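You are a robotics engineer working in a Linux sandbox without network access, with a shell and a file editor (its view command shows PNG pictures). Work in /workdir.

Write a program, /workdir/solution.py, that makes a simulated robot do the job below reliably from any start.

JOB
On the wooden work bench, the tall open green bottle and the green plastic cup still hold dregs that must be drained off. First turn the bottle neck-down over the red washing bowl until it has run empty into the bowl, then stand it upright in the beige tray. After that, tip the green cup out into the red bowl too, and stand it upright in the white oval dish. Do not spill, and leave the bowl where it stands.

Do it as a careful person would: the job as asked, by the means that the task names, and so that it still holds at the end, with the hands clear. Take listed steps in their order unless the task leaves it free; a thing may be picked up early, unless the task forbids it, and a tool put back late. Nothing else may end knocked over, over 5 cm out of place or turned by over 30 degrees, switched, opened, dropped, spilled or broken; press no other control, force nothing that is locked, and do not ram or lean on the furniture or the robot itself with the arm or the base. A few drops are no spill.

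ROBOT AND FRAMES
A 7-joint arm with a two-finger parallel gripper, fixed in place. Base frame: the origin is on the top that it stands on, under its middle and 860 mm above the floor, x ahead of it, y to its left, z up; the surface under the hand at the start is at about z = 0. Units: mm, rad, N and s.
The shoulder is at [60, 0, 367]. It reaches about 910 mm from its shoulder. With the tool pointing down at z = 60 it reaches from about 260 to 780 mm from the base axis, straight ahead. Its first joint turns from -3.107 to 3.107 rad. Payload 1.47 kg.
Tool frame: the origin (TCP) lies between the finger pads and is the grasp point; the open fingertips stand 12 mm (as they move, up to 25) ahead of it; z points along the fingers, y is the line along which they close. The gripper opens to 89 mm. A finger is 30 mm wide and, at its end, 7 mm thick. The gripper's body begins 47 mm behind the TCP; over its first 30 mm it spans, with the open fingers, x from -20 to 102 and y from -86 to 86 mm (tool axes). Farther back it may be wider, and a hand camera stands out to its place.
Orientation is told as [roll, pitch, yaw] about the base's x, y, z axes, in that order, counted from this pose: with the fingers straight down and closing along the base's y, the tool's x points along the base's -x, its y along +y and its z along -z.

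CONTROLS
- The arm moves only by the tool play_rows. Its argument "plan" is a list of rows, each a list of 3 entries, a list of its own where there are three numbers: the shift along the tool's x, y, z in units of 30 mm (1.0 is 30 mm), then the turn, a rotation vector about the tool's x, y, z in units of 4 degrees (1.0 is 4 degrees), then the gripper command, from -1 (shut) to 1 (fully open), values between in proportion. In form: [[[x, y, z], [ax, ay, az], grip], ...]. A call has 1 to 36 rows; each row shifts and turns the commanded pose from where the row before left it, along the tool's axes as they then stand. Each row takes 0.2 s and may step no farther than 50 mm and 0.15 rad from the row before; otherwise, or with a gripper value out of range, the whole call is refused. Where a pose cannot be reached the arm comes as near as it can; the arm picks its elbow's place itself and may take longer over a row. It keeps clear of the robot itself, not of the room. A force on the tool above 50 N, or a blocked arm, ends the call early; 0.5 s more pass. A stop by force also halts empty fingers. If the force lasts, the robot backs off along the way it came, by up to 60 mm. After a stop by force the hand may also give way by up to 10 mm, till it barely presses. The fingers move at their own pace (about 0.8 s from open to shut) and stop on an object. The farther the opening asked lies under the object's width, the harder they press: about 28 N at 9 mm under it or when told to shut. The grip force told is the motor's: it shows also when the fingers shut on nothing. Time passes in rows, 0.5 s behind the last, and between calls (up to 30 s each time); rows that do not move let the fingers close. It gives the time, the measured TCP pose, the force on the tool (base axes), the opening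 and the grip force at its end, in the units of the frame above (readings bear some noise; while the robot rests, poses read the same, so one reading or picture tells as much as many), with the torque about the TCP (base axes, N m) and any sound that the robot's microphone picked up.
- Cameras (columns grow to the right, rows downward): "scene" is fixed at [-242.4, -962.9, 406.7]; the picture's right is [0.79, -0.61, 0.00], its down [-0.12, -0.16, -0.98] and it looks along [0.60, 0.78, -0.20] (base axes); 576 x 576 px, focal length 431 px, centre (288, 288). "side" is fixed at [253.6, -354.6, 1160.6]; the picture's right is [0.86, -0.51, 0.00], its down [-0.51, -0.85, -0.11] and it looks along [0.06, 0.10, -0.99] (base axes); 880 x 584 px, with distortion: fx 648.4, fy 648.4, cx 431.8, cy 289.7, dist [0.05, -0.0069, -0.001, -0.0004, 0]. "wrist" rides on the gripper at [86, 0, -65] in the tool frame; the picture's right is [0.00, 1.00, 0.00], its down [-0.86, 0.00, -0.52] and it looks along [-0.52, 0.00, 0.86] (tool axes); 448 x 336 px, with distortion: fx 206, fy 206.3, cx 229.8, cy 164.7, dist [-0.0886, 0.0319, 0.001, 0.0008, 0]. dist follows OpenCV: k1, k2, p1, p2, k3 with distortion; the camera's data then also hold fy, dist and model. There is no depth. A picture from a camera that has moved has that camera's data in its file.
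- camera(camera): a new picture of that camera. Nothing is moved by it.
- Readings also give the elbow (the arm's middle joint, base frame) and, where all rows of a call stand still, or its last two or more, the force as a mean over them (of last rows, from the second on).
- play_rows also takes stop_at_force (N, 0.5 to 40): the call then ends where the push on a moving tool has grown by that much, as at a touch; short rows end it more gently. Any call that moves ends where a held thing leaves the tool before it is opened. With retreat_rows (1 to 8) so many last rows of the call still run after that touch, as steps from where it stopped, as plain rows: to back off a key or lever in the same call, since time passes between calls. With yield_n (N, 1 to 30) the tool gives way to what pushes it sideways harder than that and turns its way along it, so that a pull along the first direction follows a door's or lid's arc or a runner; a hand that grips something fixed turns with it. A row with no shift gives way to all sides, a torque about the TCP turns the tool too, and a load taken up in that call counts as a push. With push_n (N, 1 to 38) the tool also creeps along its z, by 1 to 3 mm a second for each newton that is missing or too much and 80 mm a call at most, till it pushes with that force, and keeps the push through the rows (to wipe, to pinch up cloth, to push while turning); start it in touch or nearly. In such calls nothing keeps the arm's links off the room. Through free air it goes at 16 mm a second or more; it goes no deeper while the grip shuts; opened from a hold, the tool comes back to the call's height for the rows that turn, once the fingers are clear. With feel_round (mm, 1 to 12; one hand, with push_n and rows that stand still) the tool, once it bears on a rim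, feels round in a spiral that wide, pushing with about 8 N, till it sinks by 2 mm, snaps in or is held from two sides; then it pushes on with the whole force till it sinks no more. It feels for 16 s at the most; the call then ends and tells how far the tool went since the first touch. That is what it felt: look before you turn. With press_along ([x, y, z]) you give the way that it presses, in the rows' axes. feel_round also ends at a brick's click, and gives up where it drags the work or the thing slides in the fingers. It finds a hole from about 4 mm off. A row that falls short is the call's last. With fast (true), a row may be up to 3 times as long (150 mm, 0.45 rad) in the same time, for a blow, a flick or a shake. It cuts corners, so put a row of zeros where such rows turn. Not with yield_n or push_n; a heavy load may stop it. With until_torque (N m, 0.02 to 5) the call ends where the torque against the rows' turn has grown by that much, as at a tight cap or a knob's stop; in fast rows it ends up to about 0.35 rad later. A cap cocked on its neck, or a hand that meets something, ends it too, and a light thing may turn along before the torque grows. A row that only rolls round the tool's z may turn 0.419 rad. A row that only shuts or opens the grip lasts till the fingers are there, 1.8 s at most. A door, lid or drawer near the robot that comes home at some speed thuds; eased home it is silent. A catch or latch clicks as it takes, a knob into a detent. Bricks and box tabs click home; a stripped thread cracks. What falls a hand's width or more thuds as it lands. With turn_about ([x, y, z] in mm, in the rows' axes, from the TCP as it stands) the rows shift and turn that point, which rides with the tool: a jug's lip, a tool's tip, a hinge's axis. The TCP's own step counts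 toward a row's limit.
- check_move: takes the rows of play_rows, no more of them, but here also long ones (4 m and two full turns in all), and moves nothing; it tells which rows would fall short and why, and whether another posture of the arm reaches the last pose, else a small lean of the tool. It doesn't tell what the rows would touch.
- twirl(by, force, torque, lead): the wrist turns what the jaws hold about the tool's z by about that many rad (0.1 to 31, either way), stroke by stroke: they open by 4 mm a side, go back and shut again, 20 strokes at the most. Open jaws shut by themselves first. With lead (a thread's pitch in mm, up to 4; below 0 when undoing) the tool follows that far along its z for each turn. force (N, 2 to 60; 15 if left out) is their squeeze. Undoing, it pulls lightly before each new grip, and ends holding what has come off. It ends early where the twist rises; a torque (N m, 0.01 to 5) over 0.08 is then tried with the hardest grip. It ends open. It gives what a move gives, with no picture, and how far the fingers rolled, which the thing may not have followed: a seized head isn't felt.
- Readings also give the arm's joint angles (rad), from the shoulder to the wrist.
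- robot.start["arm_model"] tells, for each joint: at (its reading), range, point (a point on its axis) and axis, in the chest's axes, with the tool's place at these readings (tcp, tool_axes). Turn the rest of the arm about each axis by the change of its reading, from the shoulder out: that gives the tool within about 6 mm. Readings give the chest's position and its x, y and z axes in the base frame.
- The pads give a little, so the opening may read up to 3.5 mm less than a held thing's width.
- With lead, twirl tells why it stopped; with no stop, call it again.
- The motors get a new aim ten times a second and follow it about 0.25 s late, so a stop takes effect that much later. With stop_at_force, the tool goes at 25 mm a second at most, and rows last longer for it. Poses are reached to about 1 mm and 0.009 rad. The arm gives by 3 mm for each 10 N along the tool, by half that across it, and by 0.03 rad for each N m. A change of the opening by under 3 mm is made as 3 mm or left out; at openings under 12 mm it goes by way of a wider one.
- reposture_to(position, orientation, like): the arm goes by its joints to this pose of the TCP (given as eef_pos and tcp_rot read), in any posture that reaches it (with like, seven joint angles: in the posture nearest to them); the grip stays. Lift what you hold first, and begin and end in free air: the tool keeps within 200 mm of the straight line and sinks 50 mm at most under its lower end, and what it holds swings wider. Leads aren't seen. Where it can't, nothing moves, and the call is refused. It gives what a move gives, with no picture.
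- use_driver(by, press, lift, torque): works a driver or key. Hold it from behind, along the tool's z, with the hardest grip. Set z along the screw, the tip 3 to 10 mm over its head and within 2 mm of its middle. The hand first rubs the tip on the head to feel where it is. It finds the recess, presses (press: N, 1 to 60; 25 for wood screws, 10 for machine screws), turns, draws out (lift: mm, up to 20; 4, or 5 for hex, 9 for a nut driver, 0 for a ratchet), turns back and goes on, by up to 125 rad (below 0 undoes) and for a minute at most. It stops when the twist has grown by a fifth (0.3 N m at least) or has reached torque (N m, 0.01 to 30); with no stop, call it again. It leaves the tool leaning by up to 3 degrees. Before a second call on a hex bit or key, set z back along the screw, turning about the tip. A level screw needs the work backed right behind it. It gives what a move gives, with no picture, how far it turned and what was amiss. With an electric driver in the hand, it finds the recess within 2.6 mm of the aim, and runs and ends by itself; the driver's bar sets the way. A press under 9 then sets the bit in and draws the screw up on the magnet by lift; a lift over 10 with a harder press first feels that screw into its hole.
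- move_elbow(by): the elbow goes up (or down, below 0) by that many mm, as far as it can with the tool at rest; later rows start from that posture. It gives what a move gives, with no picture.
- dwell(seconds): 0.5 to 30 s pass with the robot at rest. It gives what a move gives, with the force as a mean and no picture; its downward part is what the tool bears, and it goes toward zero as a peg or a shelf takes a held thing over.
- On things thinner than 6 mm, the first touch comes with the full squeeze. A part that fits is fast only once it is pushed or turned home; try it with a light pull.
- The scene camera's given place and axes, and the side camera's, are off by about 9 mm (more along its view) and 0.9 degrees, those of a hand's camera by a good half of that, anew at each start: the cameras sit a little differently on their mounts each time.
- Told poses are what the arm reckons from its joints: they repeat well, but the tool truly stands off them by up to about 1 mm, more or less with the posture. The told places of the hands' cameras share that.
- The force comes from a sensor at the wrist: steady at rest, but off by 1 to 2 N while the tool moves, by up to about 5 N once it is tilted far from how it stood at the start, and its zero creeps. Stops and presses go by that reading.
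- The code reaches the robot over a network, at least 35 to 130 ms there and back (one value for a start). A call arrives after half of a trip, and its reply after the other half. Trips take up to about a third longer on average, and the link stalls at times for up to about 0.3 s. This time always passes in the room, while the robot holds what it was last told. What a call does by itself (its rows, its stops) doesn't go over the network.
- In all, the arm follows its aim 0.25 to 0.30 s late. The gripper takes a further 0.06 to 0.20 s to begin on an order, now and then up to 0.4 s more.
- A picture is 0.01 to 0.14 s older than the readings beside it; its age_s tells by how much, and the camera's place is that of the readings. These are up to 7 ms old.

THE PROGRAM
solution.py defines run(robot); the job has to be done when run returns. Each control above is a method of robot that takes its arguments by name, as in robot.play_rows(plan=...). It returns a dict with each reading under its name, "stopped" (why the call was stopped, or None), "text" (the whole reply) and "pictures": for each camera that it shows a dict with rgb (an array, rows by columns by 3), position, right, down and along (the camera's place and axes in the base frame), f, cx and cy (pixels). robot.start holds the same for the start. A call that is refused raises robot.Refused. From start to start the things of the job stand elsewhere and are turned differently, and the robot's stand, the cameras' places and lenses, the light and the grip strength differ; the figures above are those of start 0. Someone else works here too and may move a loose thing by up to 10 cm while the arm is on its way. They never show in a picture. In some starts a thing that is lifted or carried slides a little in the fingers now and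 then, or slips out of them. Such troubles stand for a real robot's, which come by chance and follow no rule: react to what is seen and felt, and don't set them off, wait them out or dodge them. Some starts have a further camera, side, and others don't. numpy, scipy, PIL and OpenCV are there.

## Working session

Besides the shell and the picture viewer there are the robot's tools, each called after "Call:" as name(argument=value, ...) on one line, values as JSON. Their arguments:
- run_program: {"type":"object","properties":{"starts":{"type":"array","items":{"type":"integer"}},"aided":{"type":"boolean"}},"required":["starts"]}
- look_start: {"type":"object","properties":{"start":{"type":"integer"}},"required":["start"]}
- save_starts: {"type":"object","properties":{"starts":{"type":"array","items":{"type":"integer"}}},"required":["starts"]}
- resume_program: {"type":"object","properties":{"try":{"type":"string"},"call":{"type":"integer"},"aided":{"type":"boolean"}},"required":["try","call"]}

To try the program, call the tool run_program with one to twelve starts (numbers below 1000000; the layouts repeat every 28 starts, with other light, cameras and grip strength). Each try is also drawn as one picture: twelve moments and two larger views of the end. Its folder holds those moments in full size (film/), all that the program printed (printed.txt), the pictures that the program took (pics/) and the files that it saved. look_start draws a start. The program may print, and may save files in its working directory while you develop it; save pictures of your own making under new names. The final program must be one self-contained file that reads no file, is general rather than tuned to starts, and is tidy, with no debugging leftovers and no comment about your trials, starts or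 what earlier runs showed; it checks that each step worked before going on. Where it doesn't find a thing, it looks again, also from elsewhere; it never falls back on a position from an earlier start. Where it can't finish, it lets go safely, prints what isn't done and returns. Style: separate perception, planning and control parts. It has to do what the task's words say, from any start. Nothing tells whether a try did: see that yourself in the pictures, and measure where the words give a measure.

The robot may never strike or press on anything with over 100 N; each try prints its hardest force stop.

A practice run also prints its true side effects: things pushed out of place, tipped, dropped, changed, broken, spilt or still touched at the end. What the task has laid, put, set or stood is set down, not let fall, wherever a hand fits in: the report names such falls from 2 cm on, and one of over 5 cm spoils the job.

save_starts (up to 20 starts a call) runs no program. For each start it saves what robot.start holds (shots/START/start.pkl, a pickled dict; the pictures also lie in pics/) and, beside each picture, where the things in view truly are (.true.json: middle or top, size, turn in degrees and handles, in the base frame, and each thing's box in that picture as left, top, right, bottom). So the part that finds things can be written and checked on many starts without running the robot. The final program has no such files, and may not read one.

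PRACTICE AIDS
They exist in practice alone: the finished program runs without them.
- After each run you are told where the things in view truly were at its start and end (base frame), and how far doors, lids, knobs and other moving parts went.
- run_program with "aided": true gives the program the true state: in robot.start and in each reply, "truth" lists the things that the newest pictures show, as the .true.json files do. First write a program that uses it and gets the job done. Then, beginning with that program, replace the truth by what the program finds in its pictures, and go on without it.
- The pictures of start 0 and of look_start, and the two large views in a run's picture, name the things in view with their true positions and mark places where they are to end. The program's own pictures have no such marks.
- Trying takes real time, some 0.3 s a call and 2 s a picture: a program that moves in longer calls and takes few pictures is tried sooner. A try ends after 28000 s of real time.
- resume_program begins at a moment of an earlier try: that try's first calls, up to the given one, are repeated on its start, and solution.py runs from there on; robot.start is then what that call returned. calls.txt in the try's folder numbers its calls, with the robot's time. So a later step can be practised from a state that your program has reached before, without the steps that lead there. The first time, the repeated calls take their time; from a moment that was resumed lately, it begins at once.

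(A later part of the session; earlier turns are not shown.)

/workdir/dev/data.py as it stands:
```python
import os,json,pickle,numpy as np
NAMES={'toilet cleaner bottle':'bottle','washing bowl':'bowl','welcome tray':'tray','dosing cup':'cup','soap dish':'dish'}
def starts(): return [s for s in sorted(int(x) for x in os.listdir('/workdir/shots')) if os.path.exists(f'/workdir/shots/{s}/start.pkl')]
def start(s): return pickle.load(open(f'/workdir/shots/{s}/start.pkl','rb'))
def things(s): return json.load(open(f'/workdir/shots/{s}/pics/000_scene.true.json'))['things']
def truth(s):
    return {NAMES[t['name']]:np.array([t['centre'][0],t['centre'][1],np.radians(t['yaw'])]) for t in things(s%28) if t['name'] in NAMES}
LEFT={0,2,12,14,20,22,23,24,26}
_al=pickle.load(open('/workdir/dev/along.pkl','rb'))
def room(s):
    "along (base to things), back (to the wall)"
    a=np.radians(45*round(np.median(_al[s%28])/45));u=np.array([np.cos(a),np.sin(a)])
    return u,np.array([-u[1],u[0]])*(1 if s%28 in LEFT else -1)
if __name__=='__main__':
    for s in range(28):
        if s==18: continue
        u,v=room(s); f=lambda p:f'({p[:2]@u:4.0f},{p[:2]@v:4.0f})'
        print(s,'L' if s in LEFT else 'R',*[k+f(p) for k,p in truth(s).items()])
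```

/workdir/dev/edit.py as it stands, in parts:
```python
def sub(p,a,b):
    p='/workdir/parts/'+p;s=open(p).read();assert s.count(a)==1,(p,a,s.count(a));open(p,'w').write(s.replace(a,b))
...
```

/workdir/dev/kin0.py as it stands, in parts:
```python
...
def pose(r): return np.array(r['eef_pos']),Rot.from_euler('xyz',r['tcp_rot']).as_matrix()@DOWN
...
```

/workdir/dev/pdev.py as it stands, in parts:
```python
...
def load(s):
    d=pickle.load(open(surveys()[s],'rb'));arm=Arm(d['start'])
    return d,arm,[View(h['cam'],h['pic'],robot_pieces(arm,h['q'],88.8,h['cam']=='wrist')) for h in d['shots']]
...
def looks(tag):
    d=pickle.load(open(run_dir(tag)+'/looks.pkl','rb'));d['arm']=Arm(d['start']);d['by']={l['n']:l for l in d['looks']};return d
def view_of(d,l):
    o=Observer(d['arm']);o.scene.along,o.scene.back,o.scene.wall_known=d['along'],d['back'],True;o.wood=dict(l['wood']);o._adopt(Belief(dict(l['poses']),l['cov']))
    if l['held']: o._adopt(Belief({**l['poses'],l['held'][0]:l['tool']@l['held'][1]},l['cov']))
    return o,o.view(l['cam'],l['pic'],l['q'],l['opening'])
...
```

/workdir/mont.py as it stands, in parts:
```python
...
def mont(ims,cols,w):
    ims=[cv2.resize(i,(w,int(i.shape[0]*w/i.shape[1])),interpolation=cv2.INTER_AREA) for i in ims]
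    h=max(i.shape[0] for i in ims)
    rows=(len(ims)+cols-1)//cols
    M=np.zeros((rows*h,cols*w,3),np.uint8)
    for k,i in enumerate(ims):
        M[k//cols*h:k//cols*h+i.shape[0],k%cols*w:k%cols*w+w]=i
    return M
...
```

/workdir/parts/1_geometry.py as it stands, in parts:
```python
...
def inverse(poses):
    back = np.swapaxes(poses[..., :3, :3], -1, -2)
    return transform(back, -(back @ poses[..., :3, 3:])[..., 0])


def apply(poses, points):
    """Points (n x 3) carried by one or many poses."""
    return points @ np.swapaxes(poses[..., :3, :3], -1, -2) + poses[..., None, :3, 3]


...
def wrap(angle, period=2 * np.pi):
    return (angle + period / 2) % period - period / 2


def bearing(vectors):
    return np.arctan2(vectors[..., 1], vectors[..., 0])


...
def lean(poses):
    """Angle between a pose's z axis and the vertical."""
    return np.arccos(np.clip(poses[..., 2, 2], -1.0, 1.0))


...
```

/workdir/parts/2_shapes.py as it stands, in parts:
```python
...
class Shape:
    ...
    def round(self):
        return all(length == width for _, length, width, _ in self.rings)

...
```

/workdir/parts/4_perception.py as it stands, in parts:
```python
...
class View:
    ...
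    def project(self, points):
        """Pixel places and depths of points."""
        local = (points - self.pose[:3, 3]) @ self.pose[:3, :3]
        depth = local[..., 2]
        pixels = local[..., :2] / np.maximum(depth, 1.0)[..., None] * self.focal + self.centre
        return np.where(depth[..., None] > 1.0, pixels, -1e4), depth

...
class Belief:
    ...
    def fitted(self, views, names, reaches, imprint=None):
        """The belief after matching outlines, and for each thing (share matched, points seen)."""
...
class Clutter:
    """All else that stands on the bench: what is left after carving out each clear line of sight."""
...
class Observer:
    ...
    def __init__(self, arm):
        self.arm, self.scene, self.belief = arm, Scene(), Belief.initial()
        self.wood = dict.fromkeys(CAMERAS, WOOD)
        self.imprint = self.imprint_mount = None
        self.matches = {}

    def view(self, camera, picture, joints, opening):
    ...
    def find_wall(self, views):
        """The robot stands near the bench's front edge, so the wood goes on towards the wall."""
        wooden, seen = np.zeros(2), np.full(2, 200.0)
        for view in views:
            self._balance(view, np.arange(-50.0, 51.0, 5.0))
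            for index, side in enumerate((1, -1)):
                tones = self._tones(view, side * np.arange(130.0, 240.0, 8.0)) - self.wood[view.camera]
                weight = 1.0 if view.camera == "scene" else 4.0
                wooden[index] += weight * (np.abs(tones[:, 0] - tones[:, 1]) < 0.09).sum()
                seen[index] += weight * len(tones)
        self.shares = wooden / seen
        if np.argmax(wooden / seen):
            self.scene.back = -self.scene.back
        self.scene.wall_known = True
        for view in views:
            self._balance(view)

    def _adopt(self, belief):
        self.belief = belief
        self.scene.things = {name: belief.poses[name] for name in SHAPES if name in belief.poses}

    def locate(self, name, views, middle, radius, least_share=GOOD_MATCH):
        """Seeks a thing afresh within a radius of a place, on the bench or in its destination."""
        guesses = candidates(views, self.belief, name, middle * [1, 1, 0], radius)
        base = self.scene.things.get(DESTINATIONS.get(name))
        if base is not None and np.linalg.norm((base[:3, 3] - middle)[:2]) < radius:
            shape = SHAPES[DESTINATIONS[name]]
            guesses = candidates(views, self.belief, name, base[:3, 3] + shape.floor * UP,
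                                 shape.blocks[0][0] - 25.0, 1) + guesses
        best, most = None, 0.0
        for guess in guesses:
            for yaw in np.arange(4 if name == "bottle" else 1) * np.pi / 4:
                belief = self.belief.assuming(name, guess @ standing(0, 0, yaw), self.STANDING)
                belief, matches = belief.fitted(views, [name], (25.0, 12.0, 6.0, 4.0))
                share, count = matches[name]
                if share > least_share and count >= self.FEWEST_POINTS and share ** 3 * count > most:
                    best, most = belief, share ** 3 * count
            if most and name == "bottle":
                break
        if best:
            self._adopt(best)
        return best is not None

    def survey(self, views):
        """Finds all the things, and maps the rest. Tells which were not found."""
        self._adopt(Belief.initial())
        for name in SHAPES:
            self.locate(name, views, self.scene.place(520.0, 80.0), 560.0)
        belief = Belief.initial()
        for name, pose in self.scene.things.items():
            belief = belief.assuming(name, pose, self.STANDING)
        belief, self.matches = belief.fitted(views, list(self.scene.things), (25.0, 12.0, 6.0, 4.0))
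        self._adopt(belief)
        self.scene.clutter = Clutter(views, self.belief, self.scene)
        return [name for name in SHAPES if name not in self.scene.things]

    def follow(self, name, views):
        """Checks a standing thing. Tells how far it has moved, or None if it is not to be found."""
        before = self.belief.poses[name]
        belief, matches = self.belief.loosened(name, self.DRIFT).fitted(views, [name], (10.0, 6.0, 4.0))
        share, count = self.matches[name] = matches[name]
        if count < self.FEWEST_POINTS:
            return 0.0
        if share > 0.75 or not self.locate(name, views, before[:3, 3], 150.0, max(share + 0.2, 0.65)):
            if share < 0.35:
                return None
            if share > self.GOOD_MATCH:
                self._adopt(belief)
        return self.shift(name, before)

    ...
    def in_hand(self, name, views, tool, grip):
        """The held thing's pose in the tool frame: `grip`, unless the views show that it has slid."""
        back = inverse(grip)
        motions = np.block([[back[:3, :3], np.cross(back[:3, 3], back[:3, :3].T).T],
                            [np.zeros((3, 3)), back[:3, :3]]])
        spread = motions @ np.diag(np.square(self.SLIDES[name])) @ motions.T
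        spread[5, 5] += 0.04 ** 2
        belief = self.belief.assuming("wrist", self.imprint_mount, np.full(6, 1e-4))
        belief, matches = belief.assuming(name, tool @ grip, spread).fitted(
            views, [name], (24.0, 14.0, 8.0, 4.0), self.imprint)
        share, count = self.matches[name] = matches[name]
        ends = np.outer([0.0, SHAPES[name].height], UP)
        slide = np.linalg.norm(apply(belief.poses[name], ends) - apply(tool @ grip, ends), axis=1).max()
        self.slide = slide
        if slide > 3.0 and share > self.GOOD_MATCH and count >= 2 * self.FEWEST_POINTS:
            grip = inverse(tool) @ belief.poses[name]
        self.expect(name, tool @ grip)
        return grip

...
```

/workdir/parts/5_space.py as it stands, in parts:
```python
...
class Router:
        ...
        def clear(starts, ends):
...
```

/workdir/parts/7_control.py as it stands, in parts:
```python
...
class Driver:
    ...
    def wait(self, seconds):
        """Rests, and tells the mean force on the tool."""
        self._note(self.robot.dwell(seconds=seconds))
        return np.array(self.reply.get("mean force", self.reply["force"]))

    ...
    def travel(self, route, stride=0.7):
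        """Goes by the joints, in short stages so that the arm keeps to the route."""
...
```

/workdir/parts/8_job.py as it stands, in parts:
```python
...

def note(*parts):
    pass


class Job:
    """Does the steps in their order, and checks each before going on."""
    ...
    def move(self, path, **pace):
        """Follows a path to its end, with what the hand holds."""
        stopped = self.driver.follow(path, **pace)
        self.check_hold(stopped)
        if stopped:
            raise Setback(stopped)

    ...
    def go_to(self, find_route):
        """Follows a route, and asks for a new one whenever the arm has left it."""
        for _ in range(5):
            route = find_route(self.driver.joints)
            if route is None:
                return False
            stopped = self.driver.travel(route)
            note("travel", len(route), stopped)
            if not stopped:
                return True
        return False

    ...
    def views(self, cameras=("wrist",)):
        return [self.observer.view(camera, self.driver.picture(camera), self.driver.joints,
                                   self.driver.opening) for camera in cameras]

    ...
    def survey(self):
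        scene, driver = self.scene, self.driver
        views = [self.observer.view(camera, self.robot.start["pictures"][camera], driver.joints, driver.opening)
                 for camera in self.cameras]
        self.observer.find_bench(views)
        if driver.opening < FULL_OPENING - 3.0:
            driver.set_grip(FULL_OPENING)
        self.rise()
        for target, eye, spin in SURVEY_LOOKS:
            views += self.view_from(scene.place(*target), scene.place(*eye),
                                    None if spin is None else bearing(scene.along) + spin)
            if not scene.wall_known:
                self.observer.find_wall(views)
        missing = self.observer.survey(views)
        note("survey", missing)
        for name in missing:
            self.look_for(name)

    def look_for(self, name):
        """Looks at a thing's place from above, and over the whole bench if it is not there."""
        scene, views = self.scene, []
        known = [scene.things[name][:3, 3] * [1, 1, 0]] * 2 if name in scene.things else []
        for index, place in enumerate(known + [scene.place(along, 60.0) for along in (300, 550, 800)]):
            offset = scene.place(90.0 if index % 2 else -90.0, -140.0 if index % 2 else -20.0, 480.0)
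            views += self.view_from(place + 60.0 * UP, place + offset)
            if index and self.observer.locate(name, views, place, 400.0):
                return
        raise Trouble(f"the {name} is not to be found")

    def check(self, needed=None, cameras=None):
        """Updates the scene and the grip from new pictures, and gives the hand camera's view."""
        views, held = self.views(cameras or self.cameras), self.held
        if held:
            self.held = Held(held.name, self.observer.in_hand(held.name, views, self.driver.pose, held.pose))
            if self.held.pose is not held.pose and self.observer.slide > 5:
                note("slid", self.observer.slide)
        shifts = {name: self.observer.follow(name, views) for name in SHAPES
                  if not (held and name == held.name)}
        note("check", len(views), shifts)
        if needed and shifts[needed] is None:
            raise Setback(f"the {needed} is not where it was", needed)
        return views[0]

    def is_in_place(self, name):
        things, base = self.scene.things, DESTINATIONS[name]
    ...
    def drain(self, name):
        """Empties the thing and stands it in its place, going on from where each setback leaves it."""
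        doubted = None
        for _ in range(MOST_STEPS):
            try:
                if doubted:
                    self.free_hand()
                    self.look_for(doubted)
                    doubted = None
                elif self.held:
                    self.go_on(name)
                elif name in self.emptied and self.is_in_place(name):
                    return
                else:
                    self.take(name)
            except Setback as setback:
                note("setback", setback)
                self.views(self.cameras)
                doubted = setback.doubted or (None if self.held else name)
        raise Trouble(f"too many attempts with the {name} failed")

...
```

```bash
cd /workdir; export OMP_NUM_THREADS=1 OPENBLAS_NUM_THREADS=1; python3 dev/lg.py 013; cat dev/lg.py dev/src.py dev/edit.py; grep -n "dis=[0-9][0-9]" -B6 runs/011_start0/log.txt | grep -v "^[0-9]*-  " | cut -c1-150
```

```text
013_start19 12:plan b c9.5 sk194 pi19 ro0 si50 ti163 fa166 sp0 le110 | 28:slid 6.8 | 32:slid 8.2 | 58:plan c c9.3 sk255 pi26 ro0 si70 ti123 fa168 sp0 le110 | cpu 20.1
013_start20 3:travel 1 the arm took another posture | 4:travel 1 the arm took another posture | 7:travel 1 the arm took another posture | 15:plan b True c8.3 sk220 pi40 ro0 sp8 le130 | 33:turn b c7.8 sp8 le280 | 47:plan b c6.9 sk187 pi19 ro0 si50 ti163 fa136 sp0 le110 | 93:plan c c8.4 sk240 pi56 ro0 si-50 ti123 fa195 sp0 le110 | cpu 38.1
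013_start21 12:plan b c8.1 sk180 pi19 ro180 si-50 ti163 fa166 sp0 le110 | 34:slid 8.7 | 42:w -104.0,-102.0,-97.0,-97.0 | 46:slid 8.1 | 61:plan c c9.0 sk0 pi46 ro0 si50 ti112 fa134 sp0 le110 | cpu 21.9
013_start22 5:travel 1 the arm took another posture | 15:plan b c8.0 sk7 pi19 ro0 si-70 ti163 fa150 sp0 le110 | 64:plan c c9.7 sk180 pi36 ro0 si30 ti112 fa163 sp0 le110 | cpu 20.2
013_start23 5:travel 1 the arm took another posture | 13:plan b c7.6 sk0 pi19 ro0 si70 ti163 fa150 sp0 le110 | 47:slid 5.1 | 62:plan c c8.3 sk210 pi46 ro0 si30 ti112 fa165 sp0 le110 | cpu 19.1
013_start24 5:travel 1 the arm took another posture | 13:plan b c6.9 sk187 pi19 ro0 si-70 ti163 fa180 sp0 le110 | 38:slid 8.0 | 64:plan c c8.2 sk225 pi56 ro0 si-50 ti123 fa195 sp0 le110 | 80:setback the cup has left the fingers | 90:plan c c8.1 sk225 pi56 ro0 si-50 ti123 fa195 sp0 le110 | 110:slid 6.5 | cpu 26.6
013_start26 15:plan b c9.5 sk187 pi19 ro0 si70 ti163 fa180 sp0 le280 | 32:slid 12.5 | 32:turn b c10.4 sp1 le280 | 47:plan b c6.9 sk0 pi10 ro0 si-70 ti163 fa148 sp0 le110 | 96:plan c c8.8 sk210 pi46 ro0 si-50 ti123 fa185 sp0 le110 | cpu 29.7
013_start27 13:plan b c8.2 sk187 pi19 ro180 si-50 ti163 fa166 sp0 le110 | 59:plan c c10.1 sk45 pi26 ro0 si70 ti123 fa168 sp0 le280 | cpu 20.3
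import sys,re,glob
full='-v' in sys.argv
for tag in [a for a in sys.argv[1:] if a!='-v']:
  for dd in sorted(glob.glob(f'/workdir/runs/{tag}*'),key=lambda s:(s.split('_')[0],int(s.split('start')[1]))):
    out=[];worst={}
    for l in open(dd+'/log.txt'):
        l=l.rstrip()
        if l.startswith('      '):
            for n,x,y,z in re.findall(r'(\w{3})\([\d.,]+\)(-?\d+),(-?\d+),(-?\d+)',l):
                e=(int(x)**2+int(y)**2+int(z)**2)**.5
                if e>6.5: out.append(f'!{n}({x},{y},{z})')
            continue
        m=re.match(r'\[(\d+) (\d+)s\] (\w+) ?(.*)',l)
        if not m: out.append(l[:200]);continue
        n,t,k,r=m.groups()
        if k=='check':
            big=[x for x in re.findall(r'\w+=\S+',r) if 'None' in x or float(x.split('=')[1])>5]
            if big: out.append(f'{n}:'+' '.join(big))
        elif k=='travel':
            if not r.endswith('None'): out.append(f'{n}:travel {r[:40]}')
        elif k in('plan','replan','pour','place','turn'):
            if full or k in('plan','turn'): out.append(f'{n}:{k} '+r.replace('False ','').replace('bottle','b').replace('cup','c'))
        elif k=='weights':
            if r.count(',')>2: out.append(f'{n}:w {r}')
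        elif k=='gripped':
            if full: out.append(f'{n}:g {r}')
        elif k=='touch':
            if full or abs(float(r.split()[1]))>3 or 'False' in r: out.append(f'{n}:touch {r}')
        elif k=='survey':
            if r: out.append('missing '+r)
        elif k=='end': out.append(r)
        else: out.append(f'{n}:{k} {r[:90]}')
    print(dd.split('/')[-1],' | '.join(out))
import glob
for _f in sorted(glob.glob('/workdir/parts/*.py')): exec(compile(open(_f).read(),_f,'exec'))
np.set_printoptions(precision=2,suppress=True,linewidth=200)
def sub(p,a,b):
    p='/workdir/parts/'+p;s=open(p).read();assert s.count(a)==1,(p,a,s.count(a));open(p,'w').write(s.replace(a,b))
def between(p,a,z,b):
    "replaces from a up to (not including) z"
    p='/workdir/parts/'+p;s=open(p).read();assert s.count(a)==1,(p,a,s.count(a));i=s.index(a);j=s.index(z,i) if z else len(s);open(p,'w').write(s[:i]+b+s[j:])
46-[83 152s] touch True -0.5
47-[86 156s] check wrist bow=0.0 bot=3.8 cup=0.0 dis=0.0 tra=0.5
49-[87 159s] plan cup False c9.0 sk315 pi56 ro0 si-30 ti112 fa182 sp0 le110
50-[93 170s] travel 3 None
51:[96 170s] check wrist,scene,side bow=0.8 bot=None cup=0.7 dis=81.4 tra=0.8
```

```bash
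cd /workdir; export OMP_NUM_THREADS=1 OPENBLAS_NUM_THREADS=1; python3 - <<'E'
import sys;sys.path.insert(0,'dev')
import pickle,numpy as np
d=pickle.load(open('runs/013_start21/looks.pkl','rb'))
for l in (d['looks'][0],d['looks'][-1]):
  for t in l['truth']:
    if t['name'] in('toilet cleaner bottle','dosing cup','washing bowl'): print(t)
for n,k,r in d['calls']:
    if k!='camera' and 20<n<60: print(n,k,r['time_s'],r['eef_pos'],r['force'],r.get('mean force'),r['wrist_torque'],r['opening'],r.get('stopped'))
d=pickle.load(open('runs/013_start24/looks.pkl','rb'))
for n,k,r in d['calls']:
    if k!='camera' and 75<n<84: print(n,k,r['time_s'],r['eef_pos'],r['force'],r.get('mean force'),r['wrist_torque'],r['opening'],r.get('stopped'))
E
grep -A1 "^\[9[0-9] " runs/013_start24/log.txt | head; grep -A1 "^\[7[0-9] " runs/013_start24/log.txt
```

```text
{'name': 'toilet cleaner bottle', 'centre': [213.0, 327.0, 132.0], 'size': [88.0, 70.0, 263.0], 'yaw': -4.0, 'tilt': 0, 'foot_top_z': [0.0, 263.0]}
{'name': 'washing bowl', 'centre': [383.0, 158.0, 40.0], 'size': [232.0, 232.0, 81.0], 'yaw': -40.0, 'tilt': 0, 'foot_top_z': [0.0, 81.0]}
{'name': 'dosing cup', 'centre': [398.0, 467.0, 35.0], 'size': [72.0, 68.0, 70.0], 'yaw': -61.0, 'tilt': 0, 'foot_top_z': [0.0, 70.0]}
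{'name': 'toilet cleaner bottle', 'centre': [615.0, 364.0, 136.0], 'size': [88.0, 70.0, 263.0], 'yaw': -17.0, 'tilt': 0, 'foot_top_z': [4.0, 267.0]}
{'name': 'washing bowl', 'centre': [383.0, 158.0, 40.0], 'size': [232.0, 232.0, 81.0], 'yaw': -40.0, 'tilt': 0, 'foot_top_z': [0.0, 81.0]}
{'name': 'dosing cup', 'centre': [581.0, 530.0, 69.0], 'size': [72.0, 68.0, 70.0], 'yaw': -64.0, 'tilt': 1, 'foot_top_z': [32.0, 105.0]}
22 play_rows 34.9 [159.0, 330.7, 164.4] [-0.4, -0.3, -0.9] None [0.0, -0.14, 0.06] 88.9 None
24 play_rows 37.3 [206.4, 327.9, 148.2] [0.0, 0.3, -0.4] None [-0.03, -0.06, -0.03] 88.9 None
25 play_rows 38.9 [206.1, 327.8, 148.3] [-0.2, 0.0, 0.4] [-0.21, 0.03, 0.1] [-0.02, -0.04, 0.0] 67.5 None
27 play_rows 41.1 [207.3, 327.3, 202.8] [-0.2, -0.1, -1.3] None [0.0, -0.07, 0.02] 67.5 None
31 play_rows 46.9 [380.5, 164.8, 283.0] [0.1, 0.0, -1.2] None [-0.04, -0.01, -0.01] 66.8 None
35 play_rows 51.8 [409.9, 176.0, 285.7] [-0.1, -0.1, -1.6] None [-0.09, 0.02, 0.01] 66.8 None
36 play_rows 55.8 [484.2, 211.7, 226.6] [-0.4, 0.3, -1.5] None [-0.1, -0.03, 0.03] 66.8 None
37 play_rows 60.4 [464.6, 202.6, 199.9] [-0.1, 0.2, -0.9] None [-0.04, -0.03, 0.01] 66.8 None
38 play_rows 65.0 [403.2, 172.6, 242.9] [-0.7, -0.1, -1.0] None [-0.03, -0.04, 0.08] 66.8 None
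39 dwell 67.0 [403.3, 172.6, 242.8] [-0.5, 0.3, -0.9] [-0.36, 0.15, -1.04] [-0.02, -0.03, 0.01] 66.8 None
40 dwell 69.1 [403.3, 172.6, 242.8] [-0.2, 0.1, -1.1] [-0.38, 0.13, -1.02] [-0.03, -0.06, 0.01] 66.8 None
41 dwell 71.1 [403.3, 172.6, 242.8] [-0.5, 0.3, -1.0] [-0.41, 0.15, -0.97] [-0.03, -0.05, -0.01] 66.8 None
42 dwell 73.2 [403.2, 172.6, 242.8] [-0.4, 0.0, -1.0] [-0.38, 0.15, -0.97] [-0.04, -0.05, 0.04] 66.8 None
43 play_rows 80.8 [410.0, 176.7, 285.9] [-0.5, 0.1, -0.8] None [-0.03, -0.02, 0.08] 66.8 None
47 play_rows 86.5 [609.0, 364.0, 204.4] [-0.6, 0.0, -1.0] None [-0.03, -0.09, 0.03] 66.8 None
51 play_rows 88.6 [608.8, 363.9, 204.2] [-0.1, -0.3, -0.9] None [0.0, -0.06, 0.06] 66.8 None
52 play_rows 90.0 [608.9, 363.9, 205.1] [-0.5, -0.2, -0.9] None [-0.01, -0.07, 0.06] 66.8 None
53 play_rows 92.9 [608.6, 364.6, 161.4] [-0.2, -0.1, -0.9] None [-0.01, -0.06, 0.04] 66.8 None
54 play_rows 95.2 [609.2, 365.0, 150.1] [-0.1, 0.1, -0.3] None [0.02, -0.13, 0.03] 66.8 stopped in row 9: the force on the tool changed by as much as was asked; the commanded pose now lies on the row's line, as far along as the tool got
55 dwell 96.8 [609.2, 365.0, 150.2] [-0.4, -0.2, 0.0] [-0.05, -0.1, -0.11] [-0.04, -0.12, 0.02] 66.8 None
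56 play_rows 98.4 [609.2, 365.0, 150.2] [-0.1, 0.2, -0.3] [-0.24, 0.04, -0.39] [-0.02, -0.04, -0.01] 88.9 None
57 play_rows 100.7 [539.8, 378.9, 175.1] [-0.4, -0.1, -0.9] None [-0.03, -0.14, 0.03] 88.9 None
76 play_rows 125.8 [303.1, -424.4, 51.1] [0.2, 0.0, 0.1] None [0.0, 0.02, 0.01] 88.9 None
77 play_rows 127.4 [303.2, -424.3, 51.3] [0.2, 0.4, 0.6] [0.2, 0.28, 0.45] [0.07, 0.02, -0.01] 69.1 None
79 play_rows 129.7 [303.0, -424.2, 107.1] [-0.1, 0.2, 0.1] None [-0.02, 0.0, 0.01] 58.0 stopped in row 8: the held thing left the tool; the commanded pose is now the measured one
80 dwell 131.3 [303.0, -424.1, 107.0] [0.0, 0.0, 0.1] [0.0, 0.05, 0.04] [0.01, 0.0, -0.01] 58.0 None
[90 142s] plan cup False c8.1 sk225 pi56 ro0 si-50 ti123 fa195 sp0 le110
[92 148s] travel 1 None
[95 148s] check 3 bow=0.1 bot=0.1 cup=1.1 dis=1.7 tra=0.2
       bow(0.92,258)1,1,1 bot(0.97,124)1,1,0,y-0,t0/0 cup(0.95,164)2,-0,-2,t0/0 dis(0.98,208)1,-0,-0,y0 tra(0.99,165)-0,-0,-2,y-0
[95 148s] replan cup False c8.1 sk225 pi56 ro0 si-50 ti123 fa195 sp0 le110
[97 153s] check 1 bow=0.0 bot=0.0 cup=1.7 dis=1.1 tra=0.0
       bow(0.00,0)1,1,1 bot(0.00,0)1,1,0,y-0,t0/0 cup(0.99,104)0,-0,-1,t0/0 dis(0.97,94)1,1,-0,y0 tra(1.00,3)-0,-0,-2,y-0
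[99 155s] check 1 bow=0.0 bot=0.0 cup=0.1 dis=0.3 tra=0.0
       bow(0.00,0)1,1,1 bot(0.00,0)1,1,0,y-0,t0/0 cup(0.99,131)0,-0,-1,t0/0 dis(0.94,68)0,1,-0,y0 tra(0.00,0)-0,-0,-2,y-0
[71 117s] check 3 bow=0.3 bot=0.8 cup=1.1 dis=0.5 tra=0.6
       bow(0.94,230)2,1,1 bot(0.91,207)1,1,0,y-0,t0/0 cup(0.93,140)2,0,-2,t0/0 dis(0.99,189)1,-0,-0,y1 tra(0.98,209)-0,-0,-2,y-0
[71 117s] replan cup False c8.3 sk225 pi56 ro0 si-50 ti123 fa195 sp0 le110
[73 122s] check 1 bow=0.0 bot=0.0 cup=1.6 dis=2.0 tra=0.0
       bow(0.00,0)1,1,1 bot(0.00,0)1,1,0,y-0,t0/0 cup(0.97,104)0,1,-2,t0/0 dis(0.95,86)0,1,-0,y-0 tra(0.00,0)-0,-0,-2,y-0
[75 124s] check 1 bow=0.0 bot=0.0 cup=0.3 dis=0.1 tra=0.0
       bow(0.00,0)1,1,1 bot(0.00,0)1,1,0,y-0,t0/0 cup(0.98,131)0,1,-1,t0/0 dis(0.93,52)0,1,-0,y-0 tra(0.00,0)-0,-0,-2,y-0
[77 127s] gripped 69.1 27.4
[80 131s] setback the cup has left the fingers
```

View /workdir/runs/013_start21/film.png

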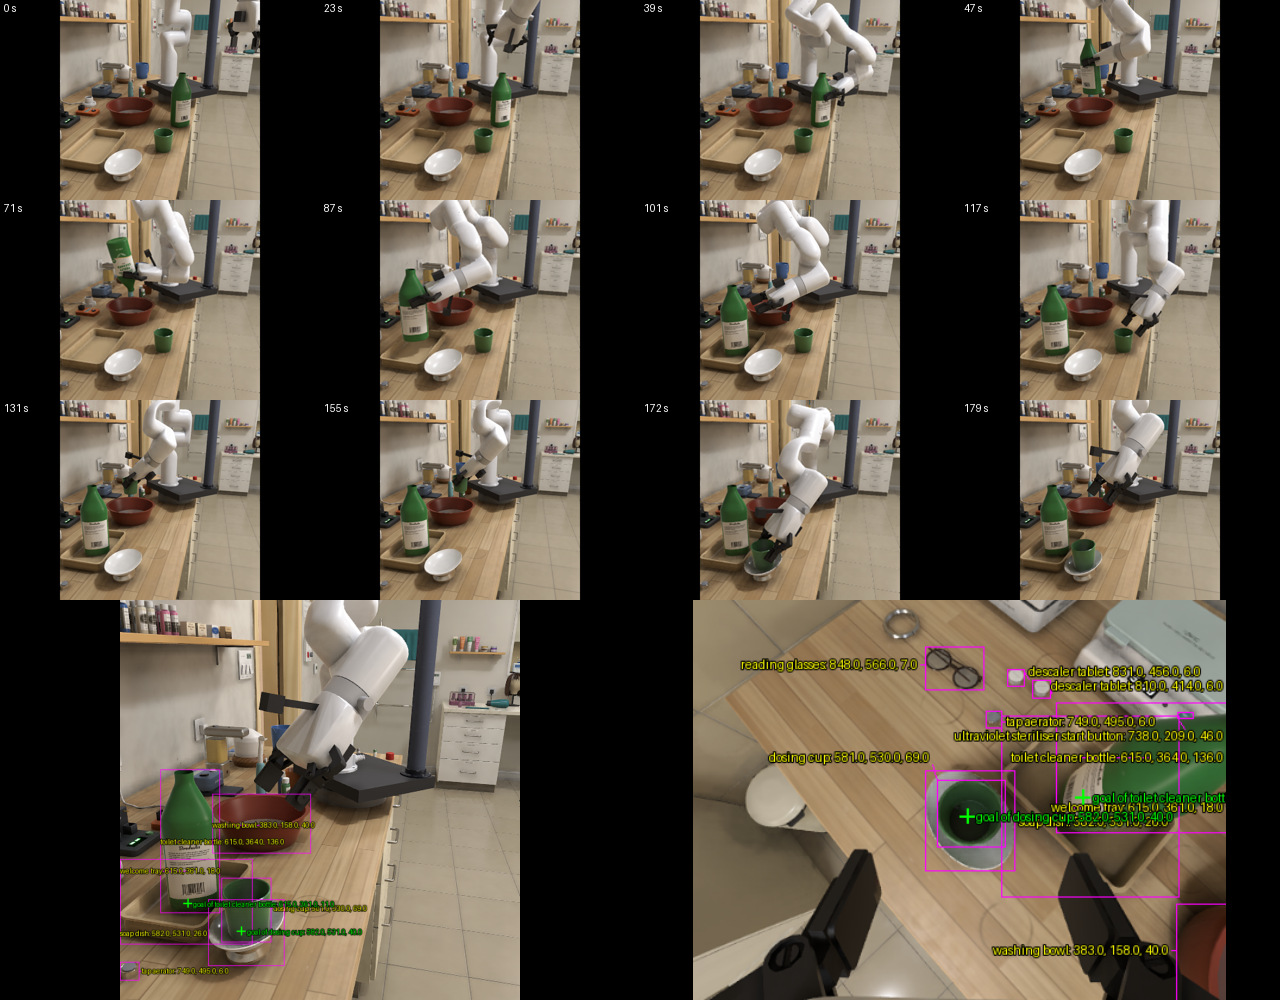

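```bash
cd /workdir; export OMP_NUM_THREADS=1 OPENBLAS_NUM_THREADS=1; python3 - <<'E'
import sys;sys.path.insert(0,'dev')
from pdev import *
ims=[]
for tag in ('013_start21','013_start22','013_start24'):
    d=looks(tag);row=[]
    ls=[l for l in d['looks'] if l['cam']=='side']
    print(tag,[(l['n'],l['held'] and l['held'][0]) for l in ls])
    if not ls: continue
    for l in [ls[0],[l for l in ls if not l['held']][1],ls[-1]]:
        o,v=view_of(d,l);o.belief.aim([v])
        for name,r in (('bowl',125),('cup',50)):
            p,z=v.project(apply(o.belief.poses[name],np.array([[0,0,50.]])));k=int(r*v.focal[0]/z[0]);x,y=p[0].astype(int)
            c=np.pad(v.rgb.astype(np.uint8)[...,::-1],((200,200),(200,200),(0,0)))[y+200-k:y+200+k,x+200-k:x+200+k]
            ims.append(cv2.resize(c,(210,210),interpolation=cv2.INTER_CUBIC))
cv2.imwrite('v/a.png',mont(ims,6,210))
E
```

```text
013_start21 [(19, None), (30, 'bottle'), (34, 'bottle'), (46, 'bottle'), (50, 'bottle'), (60, None), (67, None), (78, 'cup'), (82, 'cup'), (86, 'cup'), (96, 'cup'), (100, 'cup'), (104, 'cup'), (114, None), (118, None)]
013_start22 [(23, None), (34, 'bottle'), (38, 'bottle'), (49, 'bottle'), (53, 'bottle'), (63, None), (70, None), (81, 'cup'), (85, 'cup'), (89, 'cup'), (99, 'cup'), (103, 'cup'), (107, 'cup'), (117, None), (121, None)]
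013_start24 [(23, None), (34, 'bottle'), (38, 'bottle'), (49, 'bottle'), (53, 'bottle'), (63, None), (71, None), (83, None), (95, None), (106, 'cup'), (110, 'cup'), (120, 'cup'), (124, 'cup'), (128, 'cup'), (138, None), (142, None)]
```

View /workdir/v/a.png

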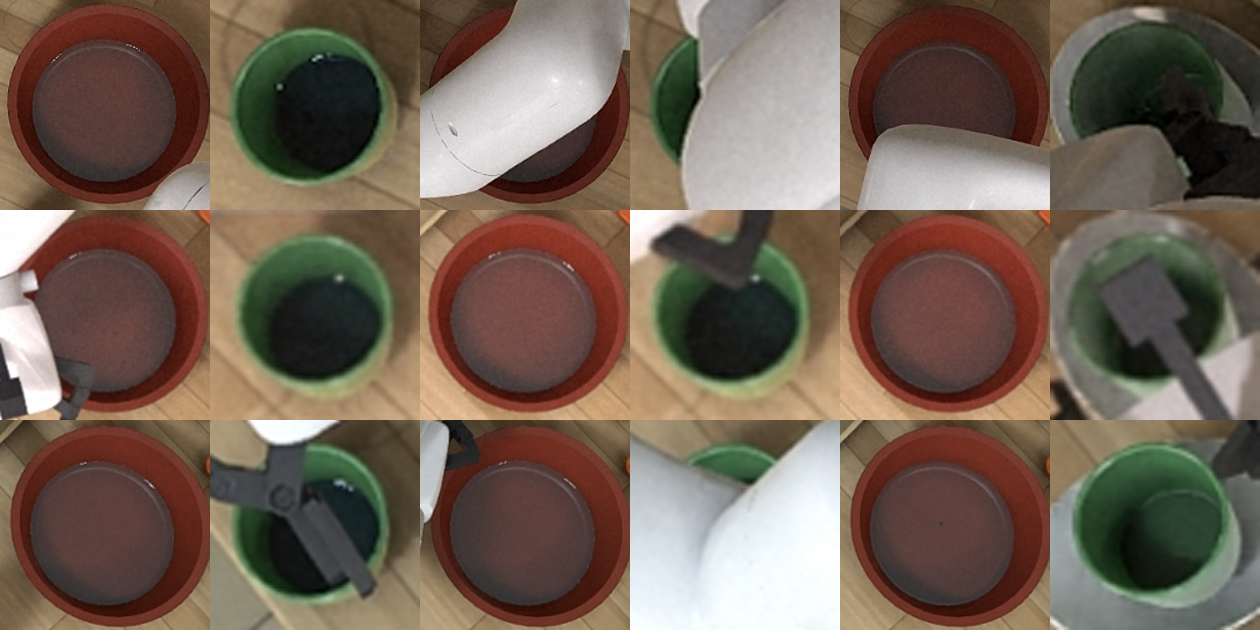

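```bash
cd /workdir; export OMP_NUM_THREADS=1 OPENBLAS_NUM_THREADS=1; cp -r parts parts_v013; python3 - <<'E'
import sys,re;sys.path.insert(0,'dev')
from edit import *
P='4_perception.py'
sub(P,"        self.matches = {}\n","")
sub(P,"        self.shares = wooden / seen\n","")
sub(P,"""        belief, self.matches = belief.fitted(views, list(self.scene.things), (25.0, 12.0, 6.0, 4.0))
        self._adopt(belief)
        self.scene.clutter = Clutter(views, self.belief, self.scene)
        return [name for name in SHAPES if name not in self.scene.things]
""","""        if self.scene.things:
            self._adopt(belief.fitted(views, list(self.scene.things), (25.0, 12.0, 6.0, 4.0))[0])
        return [name for name in SHAPES if name not in self.scene.things]

    def map_clutter(self, views):
        self.scene.clutter = Clutter(views, self.belief, self.scene)
""")
sub(P,'"""Finds all the things, and maps the rest. Tells which were not found."""','"""Finds all the things. Tells which were not found."""')
s=open('parts/'+P).read().replace("share, count = self.matches[name] = matches[name]","share, count = matches[name]").replace("        self.slide = slide\n","");open('parts/'+P,'w').write(s)
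J='8_job.py'
sub(J,"def note(*parts):\n    pass\n\n\n","")
sub(J,"""            if self.held.pose is not held.pose and self.observer.slide > 5:
                note("slid", self.observer.slide)
""","")
sub(J,"""                note("setback", setback)
                self.views(self.cameras)
""","""                print(f"Trying again: {setback}.")
""")
sub(J,"""        missing = self.observer.survey(views)
        note("survey", missing)
        for name in missing:
            self.look_for(name)
""","""        for name in self.observer.survey(views):
            views += self.look_for(name)
        self.observer.map_clutter(views)
""")
sub(J,"""400.0):
                return
""","""400.0):
                return views
""")
sub(J,'''and over the whole bench if it is not there."""''','''and over the whole bench if need be. Gives the views."""''')
sub(J,"""            stopped = self.driver.travel(route)
            note("travel", len(route), stopped)
            if not stopped:
""","""            if not self.driver.travel(route):
""")
s=open('parts/'+J).read();s=re.sub(r'\n +note\(.*','',s);open('parts/'+J,'w').write(s)
E
grep -n "note(" parts/*.py | grep -v "_note("
cat > dev/harness.py <<'E'
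"""Development wrapper: logs the job against the true state and saves its looks."""
import sys;sys.path.insert(0,'/workdir/dev')
import src,data,pickle,time,traceback,numpy as np
from src import *
def fmt(p):
    if isinstance(p,Ways):
        o=f'c{p.cost:.1f}'
        for k in ('skew','pitch','roll','side','tilt'):
            if hasattr(p,k): o+=f' {k[:2]}{np.degrees(getattr(p,k)):.0f}'
        for k in ('fall','spot','level'):
            if hasattr(p,k): o+=f' {k[:2]}{getattr(p,k):.0f}'
        return o
    if isinstance(p,dict): return ' '.join(f'{k[:3]}={fmt(v)}' for k,v in p.items())
    if isinstance(p,(float,np.floating)): return f'{p:.1f}'
    if isinstance(p,(list,tuple)): return ','.join(map(fmt,p))
    return str(p)[:110]
class Spy:
    def __init__(s,robot): s._r=robot;s.start=robot.start;s.Refused=robot.Refused;s.truth={};s.n=0;s.t=0;s.looks=[];s.calls=[];s.see(robot.start)
    def see(s,r):
        s.t=r.get('time_s',s.t)
        for t in r.get('truth') or []:
            if t['name'] in data.NAMES: s.truth[data.NAMES[t['name']]]=dict(t,n=s.n)
    def __getattr__(s,k):
        def f(**a):
            s.n+=1;r=getattr(s._r,k)(**a);s.see(r)
            s.calls.append((s.n,k,{x:y for x,y in r.items() if x not in('pictures','truth')}))
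            if k=='camera':
                j=s.job;s.looks.append(dict(n=s.n,cam=a['camera'],pic=r['pictures'][a['camera']],q=j.driver.joints,tool=j.driver.pose,opening=j.driver.opening,truth=r.get('truth'),held=j.held and (j.held.name,j.held.pose),poses=dict(j.observer.belief.poses),cov=j.observer.belief.covariance,wood=dict(j.observer.wood)))
            return r
        return f
ORIG={}
def hook(cls,name,after=None,before=None):
    f=ORIG.setdefault((cls,name),cls.__dict__[name]);static=isinstance(f,staticmethod);f=f.__func__ if static else f
    def g(*a,**k):
        if before: before(*a,**k)
        r=f(*a,**k)
        if after: after(r,*a,**k)
        return r
    setattr(cls,name,staticmethod(g) if static else g)
def run(robot,extra=None):
    spy=Spy(robot);log=open('log.txt','w');t0=time.process_time();matches={};shifts={}
    def note(*p):
        print(f'[{spy.n} {spy.t:.0f}s]',*map(fmt,p),file=log,flush=True)
        if p[0] in('check','survey'):
            j=spy.job;o='      '
            for n,P in j.scene.things.items():
                m=matches.get(n,(0,0));o+=f' {n[:3]}({m[0]:.2f},{m[1]:.0f})'
                T=spy.truth.get(n)
                if T and T['n']>spy.n-4:
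                    c=apply(P,np.array([[0,0,T['size'][2]/2]]))[0]-T['centre'];o+=f'{c[0]:.0f},{c[1]:.0f},{c[2]:.0f}'
                    if not SHAPES[n].round: o+=f",y{np.degrees(wrap(bearing(P[:3,0])-np.radians(T['yaw']),np.pi)):.0f}"
                    if n in DESTINATIONS: o+=f",t{np.degrees(lean(P)):.0f}/{T['tilt']}"
            if j.held:
                h=inverse(j.held.pose);o+=f' hand@{h[:3,3].round(0)} p{np.degrees(np.arcsin(-h[2,2])):.1f}'
            print(o,file=log,flush=True)
    def followed(r,o,name,views):
        shifts[name]=r;held=spy.job.held
        if name==[n for n in SHAPES if not(held and held.name==n)][-1]: note('check',len(views),dict(shifts));shifts.clear()
    def slid(r,o,name,views,tool,grip):
        e=np.outer([0,SHAPES[name].height],UP);d=np.linalg.norm(apply(r,e)-apply(grip,e),axis=1).max()
        if d>5: note('slid',d)
        if matches[name][0]<.55: note('poor',*matches[name])
    def touched(r,d,path,**k):
        if k.get('stop_at_force') and k['speed']<20: note('touch',bool(r),d.pose[2,3]-path[-1][2,3]-14)
    W=[]
    hook(Belief,'fitted',lambda r,*a:matches.update(r[1]))
    hook(Observer,'follow',followed);hook(Observer,'in_hand',slid)
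    hook(Observer,'survey',lambda r,*a:note('survey',r))
    hook(Driver,'travel',lambda r,d,route:note('travel',len(route),r));hook(Driver,'follow',touched)
    hook(Driver,'set_grip',lambda r,d,o:o<80 and note('gripped',d.opening,d.reply['finger_force']))
    hook(Driver,'wait',lambda r,d,s:s>1.2 and W.append(100*r[2]))
    hook(Job,'pour',lambda r,*a:(note('weights',list(W)),W.clear()),lambda j,n,w:note('pour',n,w))
    hook(Job,'plan_taking',lambda r,j,n:note('plan',n,r[0] is NECK_GRASPS,r[1]))
    hook(Job,'set_aside',None,lambda j,w:note('turn',j.held.name,w))
    hook(Job,'best_way',lambda r,*a:note('replan',r))
    src.print=lambda *a:(note('said',*a),print(*a))
    class J(extra(Job,note) if extra else Job):
        def __init__(s,r): spy.job=s;super().__init__(r)
    keep=src.Job;src.Job=J
    try: src.run(spy)
    except Exception: traceback.print_exc(file=log);print('CRASH',traceback.format_exc()[-200:])
    finally: src.Job=keep
    note('end cpu',time.process_time()-t0)
    j=spy.job;c=j.scene.clutter
    pickle.dump(dict(start=robot.start,looks=spy.looks,calls=spy.calls,along=j.scene.along,back=j.scene.back,heights=c and c.solid.sum(-1)*7,front=c and c.front),open('looks.pkl','wb'))
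E
cp solution.py dev/stub.py
cat > solution.py <<'E'
import sys; sys.path.insert(0,'/workdir/dev')
def run(robot):
    import harness, src, numpy as np
    src.EMPTYING_TILTS['bottle']=(2.6,)
    def extra(Job,note):
        class X(Job):
            def pour(self,name,way):
                d=self.driver
                self.move(np.concatenate([way.carry,way.line_up]))
                f=lambda s:round(1000*d.wait(s)[2])
                note('before',f(10),f(10))
                for again in range(2):
                    flowing=np.searchsorted(np.linspace(0.0,way.tilt,len(way.tipping)),src.FLOWING_TILT[name]-0.2)
                    self.move(way.tipping[:flowing]);self.move(way.tipping[flowing:],speed=60.,spin=.25)
                    note('tilted',[f(1.5) for _ in range(3)],[f(10) for _ in range(4*again)])
                    self.move(way.tipping[::-1])
                    note('after',f(10),f(10))
                self.emptied.add(name)
        return X
    harness.run(robot,extra)
E
```

```text
(no output)
```

Call:
run_program(starts=[57,69], aided=true)

```text
start 57: the program ran to its end; ended at 432 s after 141 calls; force stops 0; side effects: none; picture: runs/014_start57/film.png
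truly, at the start (base frame, mm): toilet cleaner bottle middle [212.0, 252.0, 132.0], turned 136.0 degrees; washing bowl middle [375.0, 108.0, 40.0], turned 33.0 degrees; welcome tray middle [556.0, 283.0, 18.0], turned 123.0 degrees; dosing cup middle [452.0, 483.0, 35.0], turned 177.0 degrees; soap dish middle [585.0, 575.0, 26.0], turned -179.0 degrees; white toothbrush head middle [274.0, -34.0, 185.0], turned -135.0 degrees
truly, at the end (base frame, mm): toilet cleaner bottle middle [559.0, 279.0, 136.0], turned 134.0 degrees; washing bowl middle [375.0, 108.0, 40.0], turned 33.0 degrees; welcome tray middle [556.0, 283.0, 18.0], turned 123.0 degrees; dosing cup middle [585.0, 576.0, 69.0], turned -166.0 degrees; soap dish middle [585.0, 576.0, 26.0], turned -179.0 degrees; tap aerator middle [714.0, 460.0, 6.0], turned -135.0 degrees; reading glasses middle [813.0, 531.0, 7.0], turned -127.0 degrees; descaler tablet middle [795.0, 421.0, 6.0], turned -135.0 degrees; descaler tablet middle [774.0, 378.0, 6.0], turned -85.0 degrees; bench batteries drawer middle [678.0, 602.0, -140.0], slid to 0.0 (shut 0.0, open 370.0)
truly, parts that move: electric toothbrush on button slides from 0 (shut) to 3 (open) mm: -0 at the start, -0 to -0 on the way, -0 at the end; battery tester test button slides from 0 (shut) to 3 (open) mm: -0 at the start, -0 to -0 on the way, -0 at the end; battery charger charge button slides from 0 (shut) to 3 (open) mm: -0 at the start, -0 to -0 on the way, -0 at the end; ultraviolet steriliser lid turns from 0 (shut) to 105 (open) degrees: -0 at the start, -0 to -0 on the way, -0 at the end; ultrasonic cleaner start button slides from 0 (shut) to 3 (open) mm: -0 at the start, -0 to -0 on the way, -0 at the end; bench batteries drawer slides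 from 0 (shut) to 370 (open) mm: 0 at the start, 0 to 0 on the way, 0 at the end; ultraviolet steriliser start button slides from 0 (shut) to 3 (open) mm: -0 at the start, -0 to -0 on the way, -0 at the end; bench candles drawer slides from 0 (shut) to 370 (open) mm: 0 at the start, 0 to 0 on the way, 0 at the end

start 69: the program ran to its end; ended at 425 s after 139 calls; force stops 0; side effects: none; picture: runs/014_start69/film.png
truly, at the start (base frame, mm): toilet cleaner bottle middle [345.0, 68.0, 132.0], turned -123.0 degrees; washing bowl middle [434.0, -155.0, 40.0], turned 9.0 degrees; welcome tray middle [695.0, -165.0, 18.0], turned -102.0 degrees; dosing cup middle [682.0, 49.0, 35.0], turned -132.0 degrees; soap dish middle [828.0, 41.0, 26.0], turned 173.0 degrees; white toothbrush head middle [220.0, -218.0, 185.0], turned 180.0 degrees; electric toothbrush on button middle [220.0, -206.0, 115.0], slid to -0.0 (shut 0.0, open 3.0); electric toothbrush middle [220.0, -220.0, 86.0], turned 180.0 degrees; guest shower gel bottle middle [411.0, -512.0, 509.0], turned -177.0 degrees; guest shower gel bottle middle [369.0, -512.0, 509.0], turned 176.0 degrees; guest shower gel bottle middle [329.0, -513.0, 509.0], turned 177.0 degrees; guest shampoo cap middle [120.0, -180.0, 74.0], turned -170.0 degrees; guest shampoo bottle middle [485.0, -516.0, 509.0], turned 179.0 degrees; guest shower gel cap middle [411.0, -512.0, 544.0], turned -177.0 degrees; guest shower gel cap middle [369.0, -512.0, 544.0], turned 176.0 degrees; guest shower gel cap middle [329.0, -513.0, 544.0], turned 177.0 degrees
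truly, at the end (base frame, mm): toilet cleaner bottle middle [698.0, -164.0, 136.0], turned -93.0 degrees; washing bowl middle [434.0, -155.0, 40.0], turned 9.0 degrees; welcome tray middle [695.0, -165.0, 18.0], turned -102.0 degrees; dosing cup middle [822.0, 42.0, 69.0], turned -146.0 degrees; soap dish middle [828.0, 41.0, 26.0], turned 173.0 degrees; tap aerator middle [880.0, -180.0, 6.0], turned 180.0 degrees; reading glasses middle [1000.0, -200.0, 7.0], turned -172.0 degrees; bench batteries drawer middle [955.0, -54.0, -140.0], slid to 0.0 (shut 0.0, open 370.0); descaler tablet middle [910.0, -265.0, 6.0], turned 180.0 degrees; descaler tablet middle [865.0, -280.0, 6.0], turned -130.0 degrees
truly, parts that move: electric toothbrush on button slides from 0 (shut) to 3 (open) mm: -0 at the start, -0 to -0 on the way, -0 at the end; battery tester test button slides from 0 (shut) to 3 (open) mm: -0 at the start, -0 to -0 on the way, -0 at the end; battery charger charge button slides from 0 (shut) to 3 (open) mm: -0 at the start, -0 to -0 on the way, -0 at the end; ultraviolet steriliser start button slides from 0 (shut) to 3 (open) mm: -0 at the start, -0 to -0 on the way, -0 at the end; ultraviolet steriliser lid turns from 0 (shut) to 105 (open) degrees: -0 at the start, -0 to -0 on the way, -0 at the end; ultrasonic cleaner start button slides from 0 (shut) to 3 (open) mm: -0 at the start, -0 to -0 on the way, -0 at the end; bench batteries drawer slides from 0 (shut) to 370 (open) mm: 0 at the start, 0 to 0 on the way, 0 at the end; bench candles drawer slides from 0 (shut) to 370 (open) mm: 0 at the start, 0 to 0 on the way, 0 at the end
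```

```bash
cd /workdir; grep -hE "before|tilted|after|CRASH|Error" runs/014*/log.txt; python3 dev/lg.py 014 | cut -c1-400
```

```text
[36 67s] before -2110 -2110
[41 84s] tilted -2150,-2160,-2170 
[44 113s] after -1640 -1660
[53 172s] tilted -2060,-2070,-2060 -2130,-2050,-2070,-2100
[56 200s] after -1590 -1590
[99 275s] before -2140 -2080
[104 291s] tilted -1970,-1930,-1900 
[107 318s] after -1430 -1440
[116 376s] tilted -1810,-1840,-1840 -1910,-1860,-1800,-1860
[119 404s] after -1840 -1840
[37 71s] before -380 -310
[42 88s] tilted 10,10,-10 
[45 117s] after -50 0
[54 176s] tilted -140,-110,-100 -140,-130,-170,-130
[57 204s] after 100 120
[98 273s] before 90 100
[103 289s] tilted 350,340,320 
[106 316s] after 440 340
[115 375s] tilted 350,320,320 320,310,360,340
[118 402s] after 160 190
014_start57 12:plan b c8.4 sk180 pi19 ro180 si-70 ti149 fa190 sp0 le110 | 22:bow=None | 36:before -2110 -2110 | 41:tilted -2150,-2160,-2170 | 44:after -1640 -1660 | 53:tilted -2060,-2070,-2060 -2130,-2050,-2070,-2100 | 56:after -1590 -1590 | 74:plan c c12.9 sk345 pi26 ro0 si30 ti112 fa193 sp0 le280 | 99:before -2140 -2080 | 104:tilted -1970,-1930,-1900 | 107:after -1430 -1440 | 116:tilted -1810,-1
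014_start69 13:plan b c6.6 sk180 pi10 ro0 si70 ti149 fa191 sp0 le110 | 37:before -380 -310 | 42:tilted 10,10,-10 | 45:after -50 0 | 54:tilted -140,-110,-100 -140,-130,-170,-130 | 57:after 100 120 | 64:slid 13.7 | 75:plan c c8.9 sk270 pi26 ro0 si30 ti123 fa165 sp0 le110 | 98:before 90 100 | 103:tilted 350,340,320 | 106:after 440 340 | 115:tilted 350,320,320 320,310,360,340 | 118:after 160 190 | 135
```

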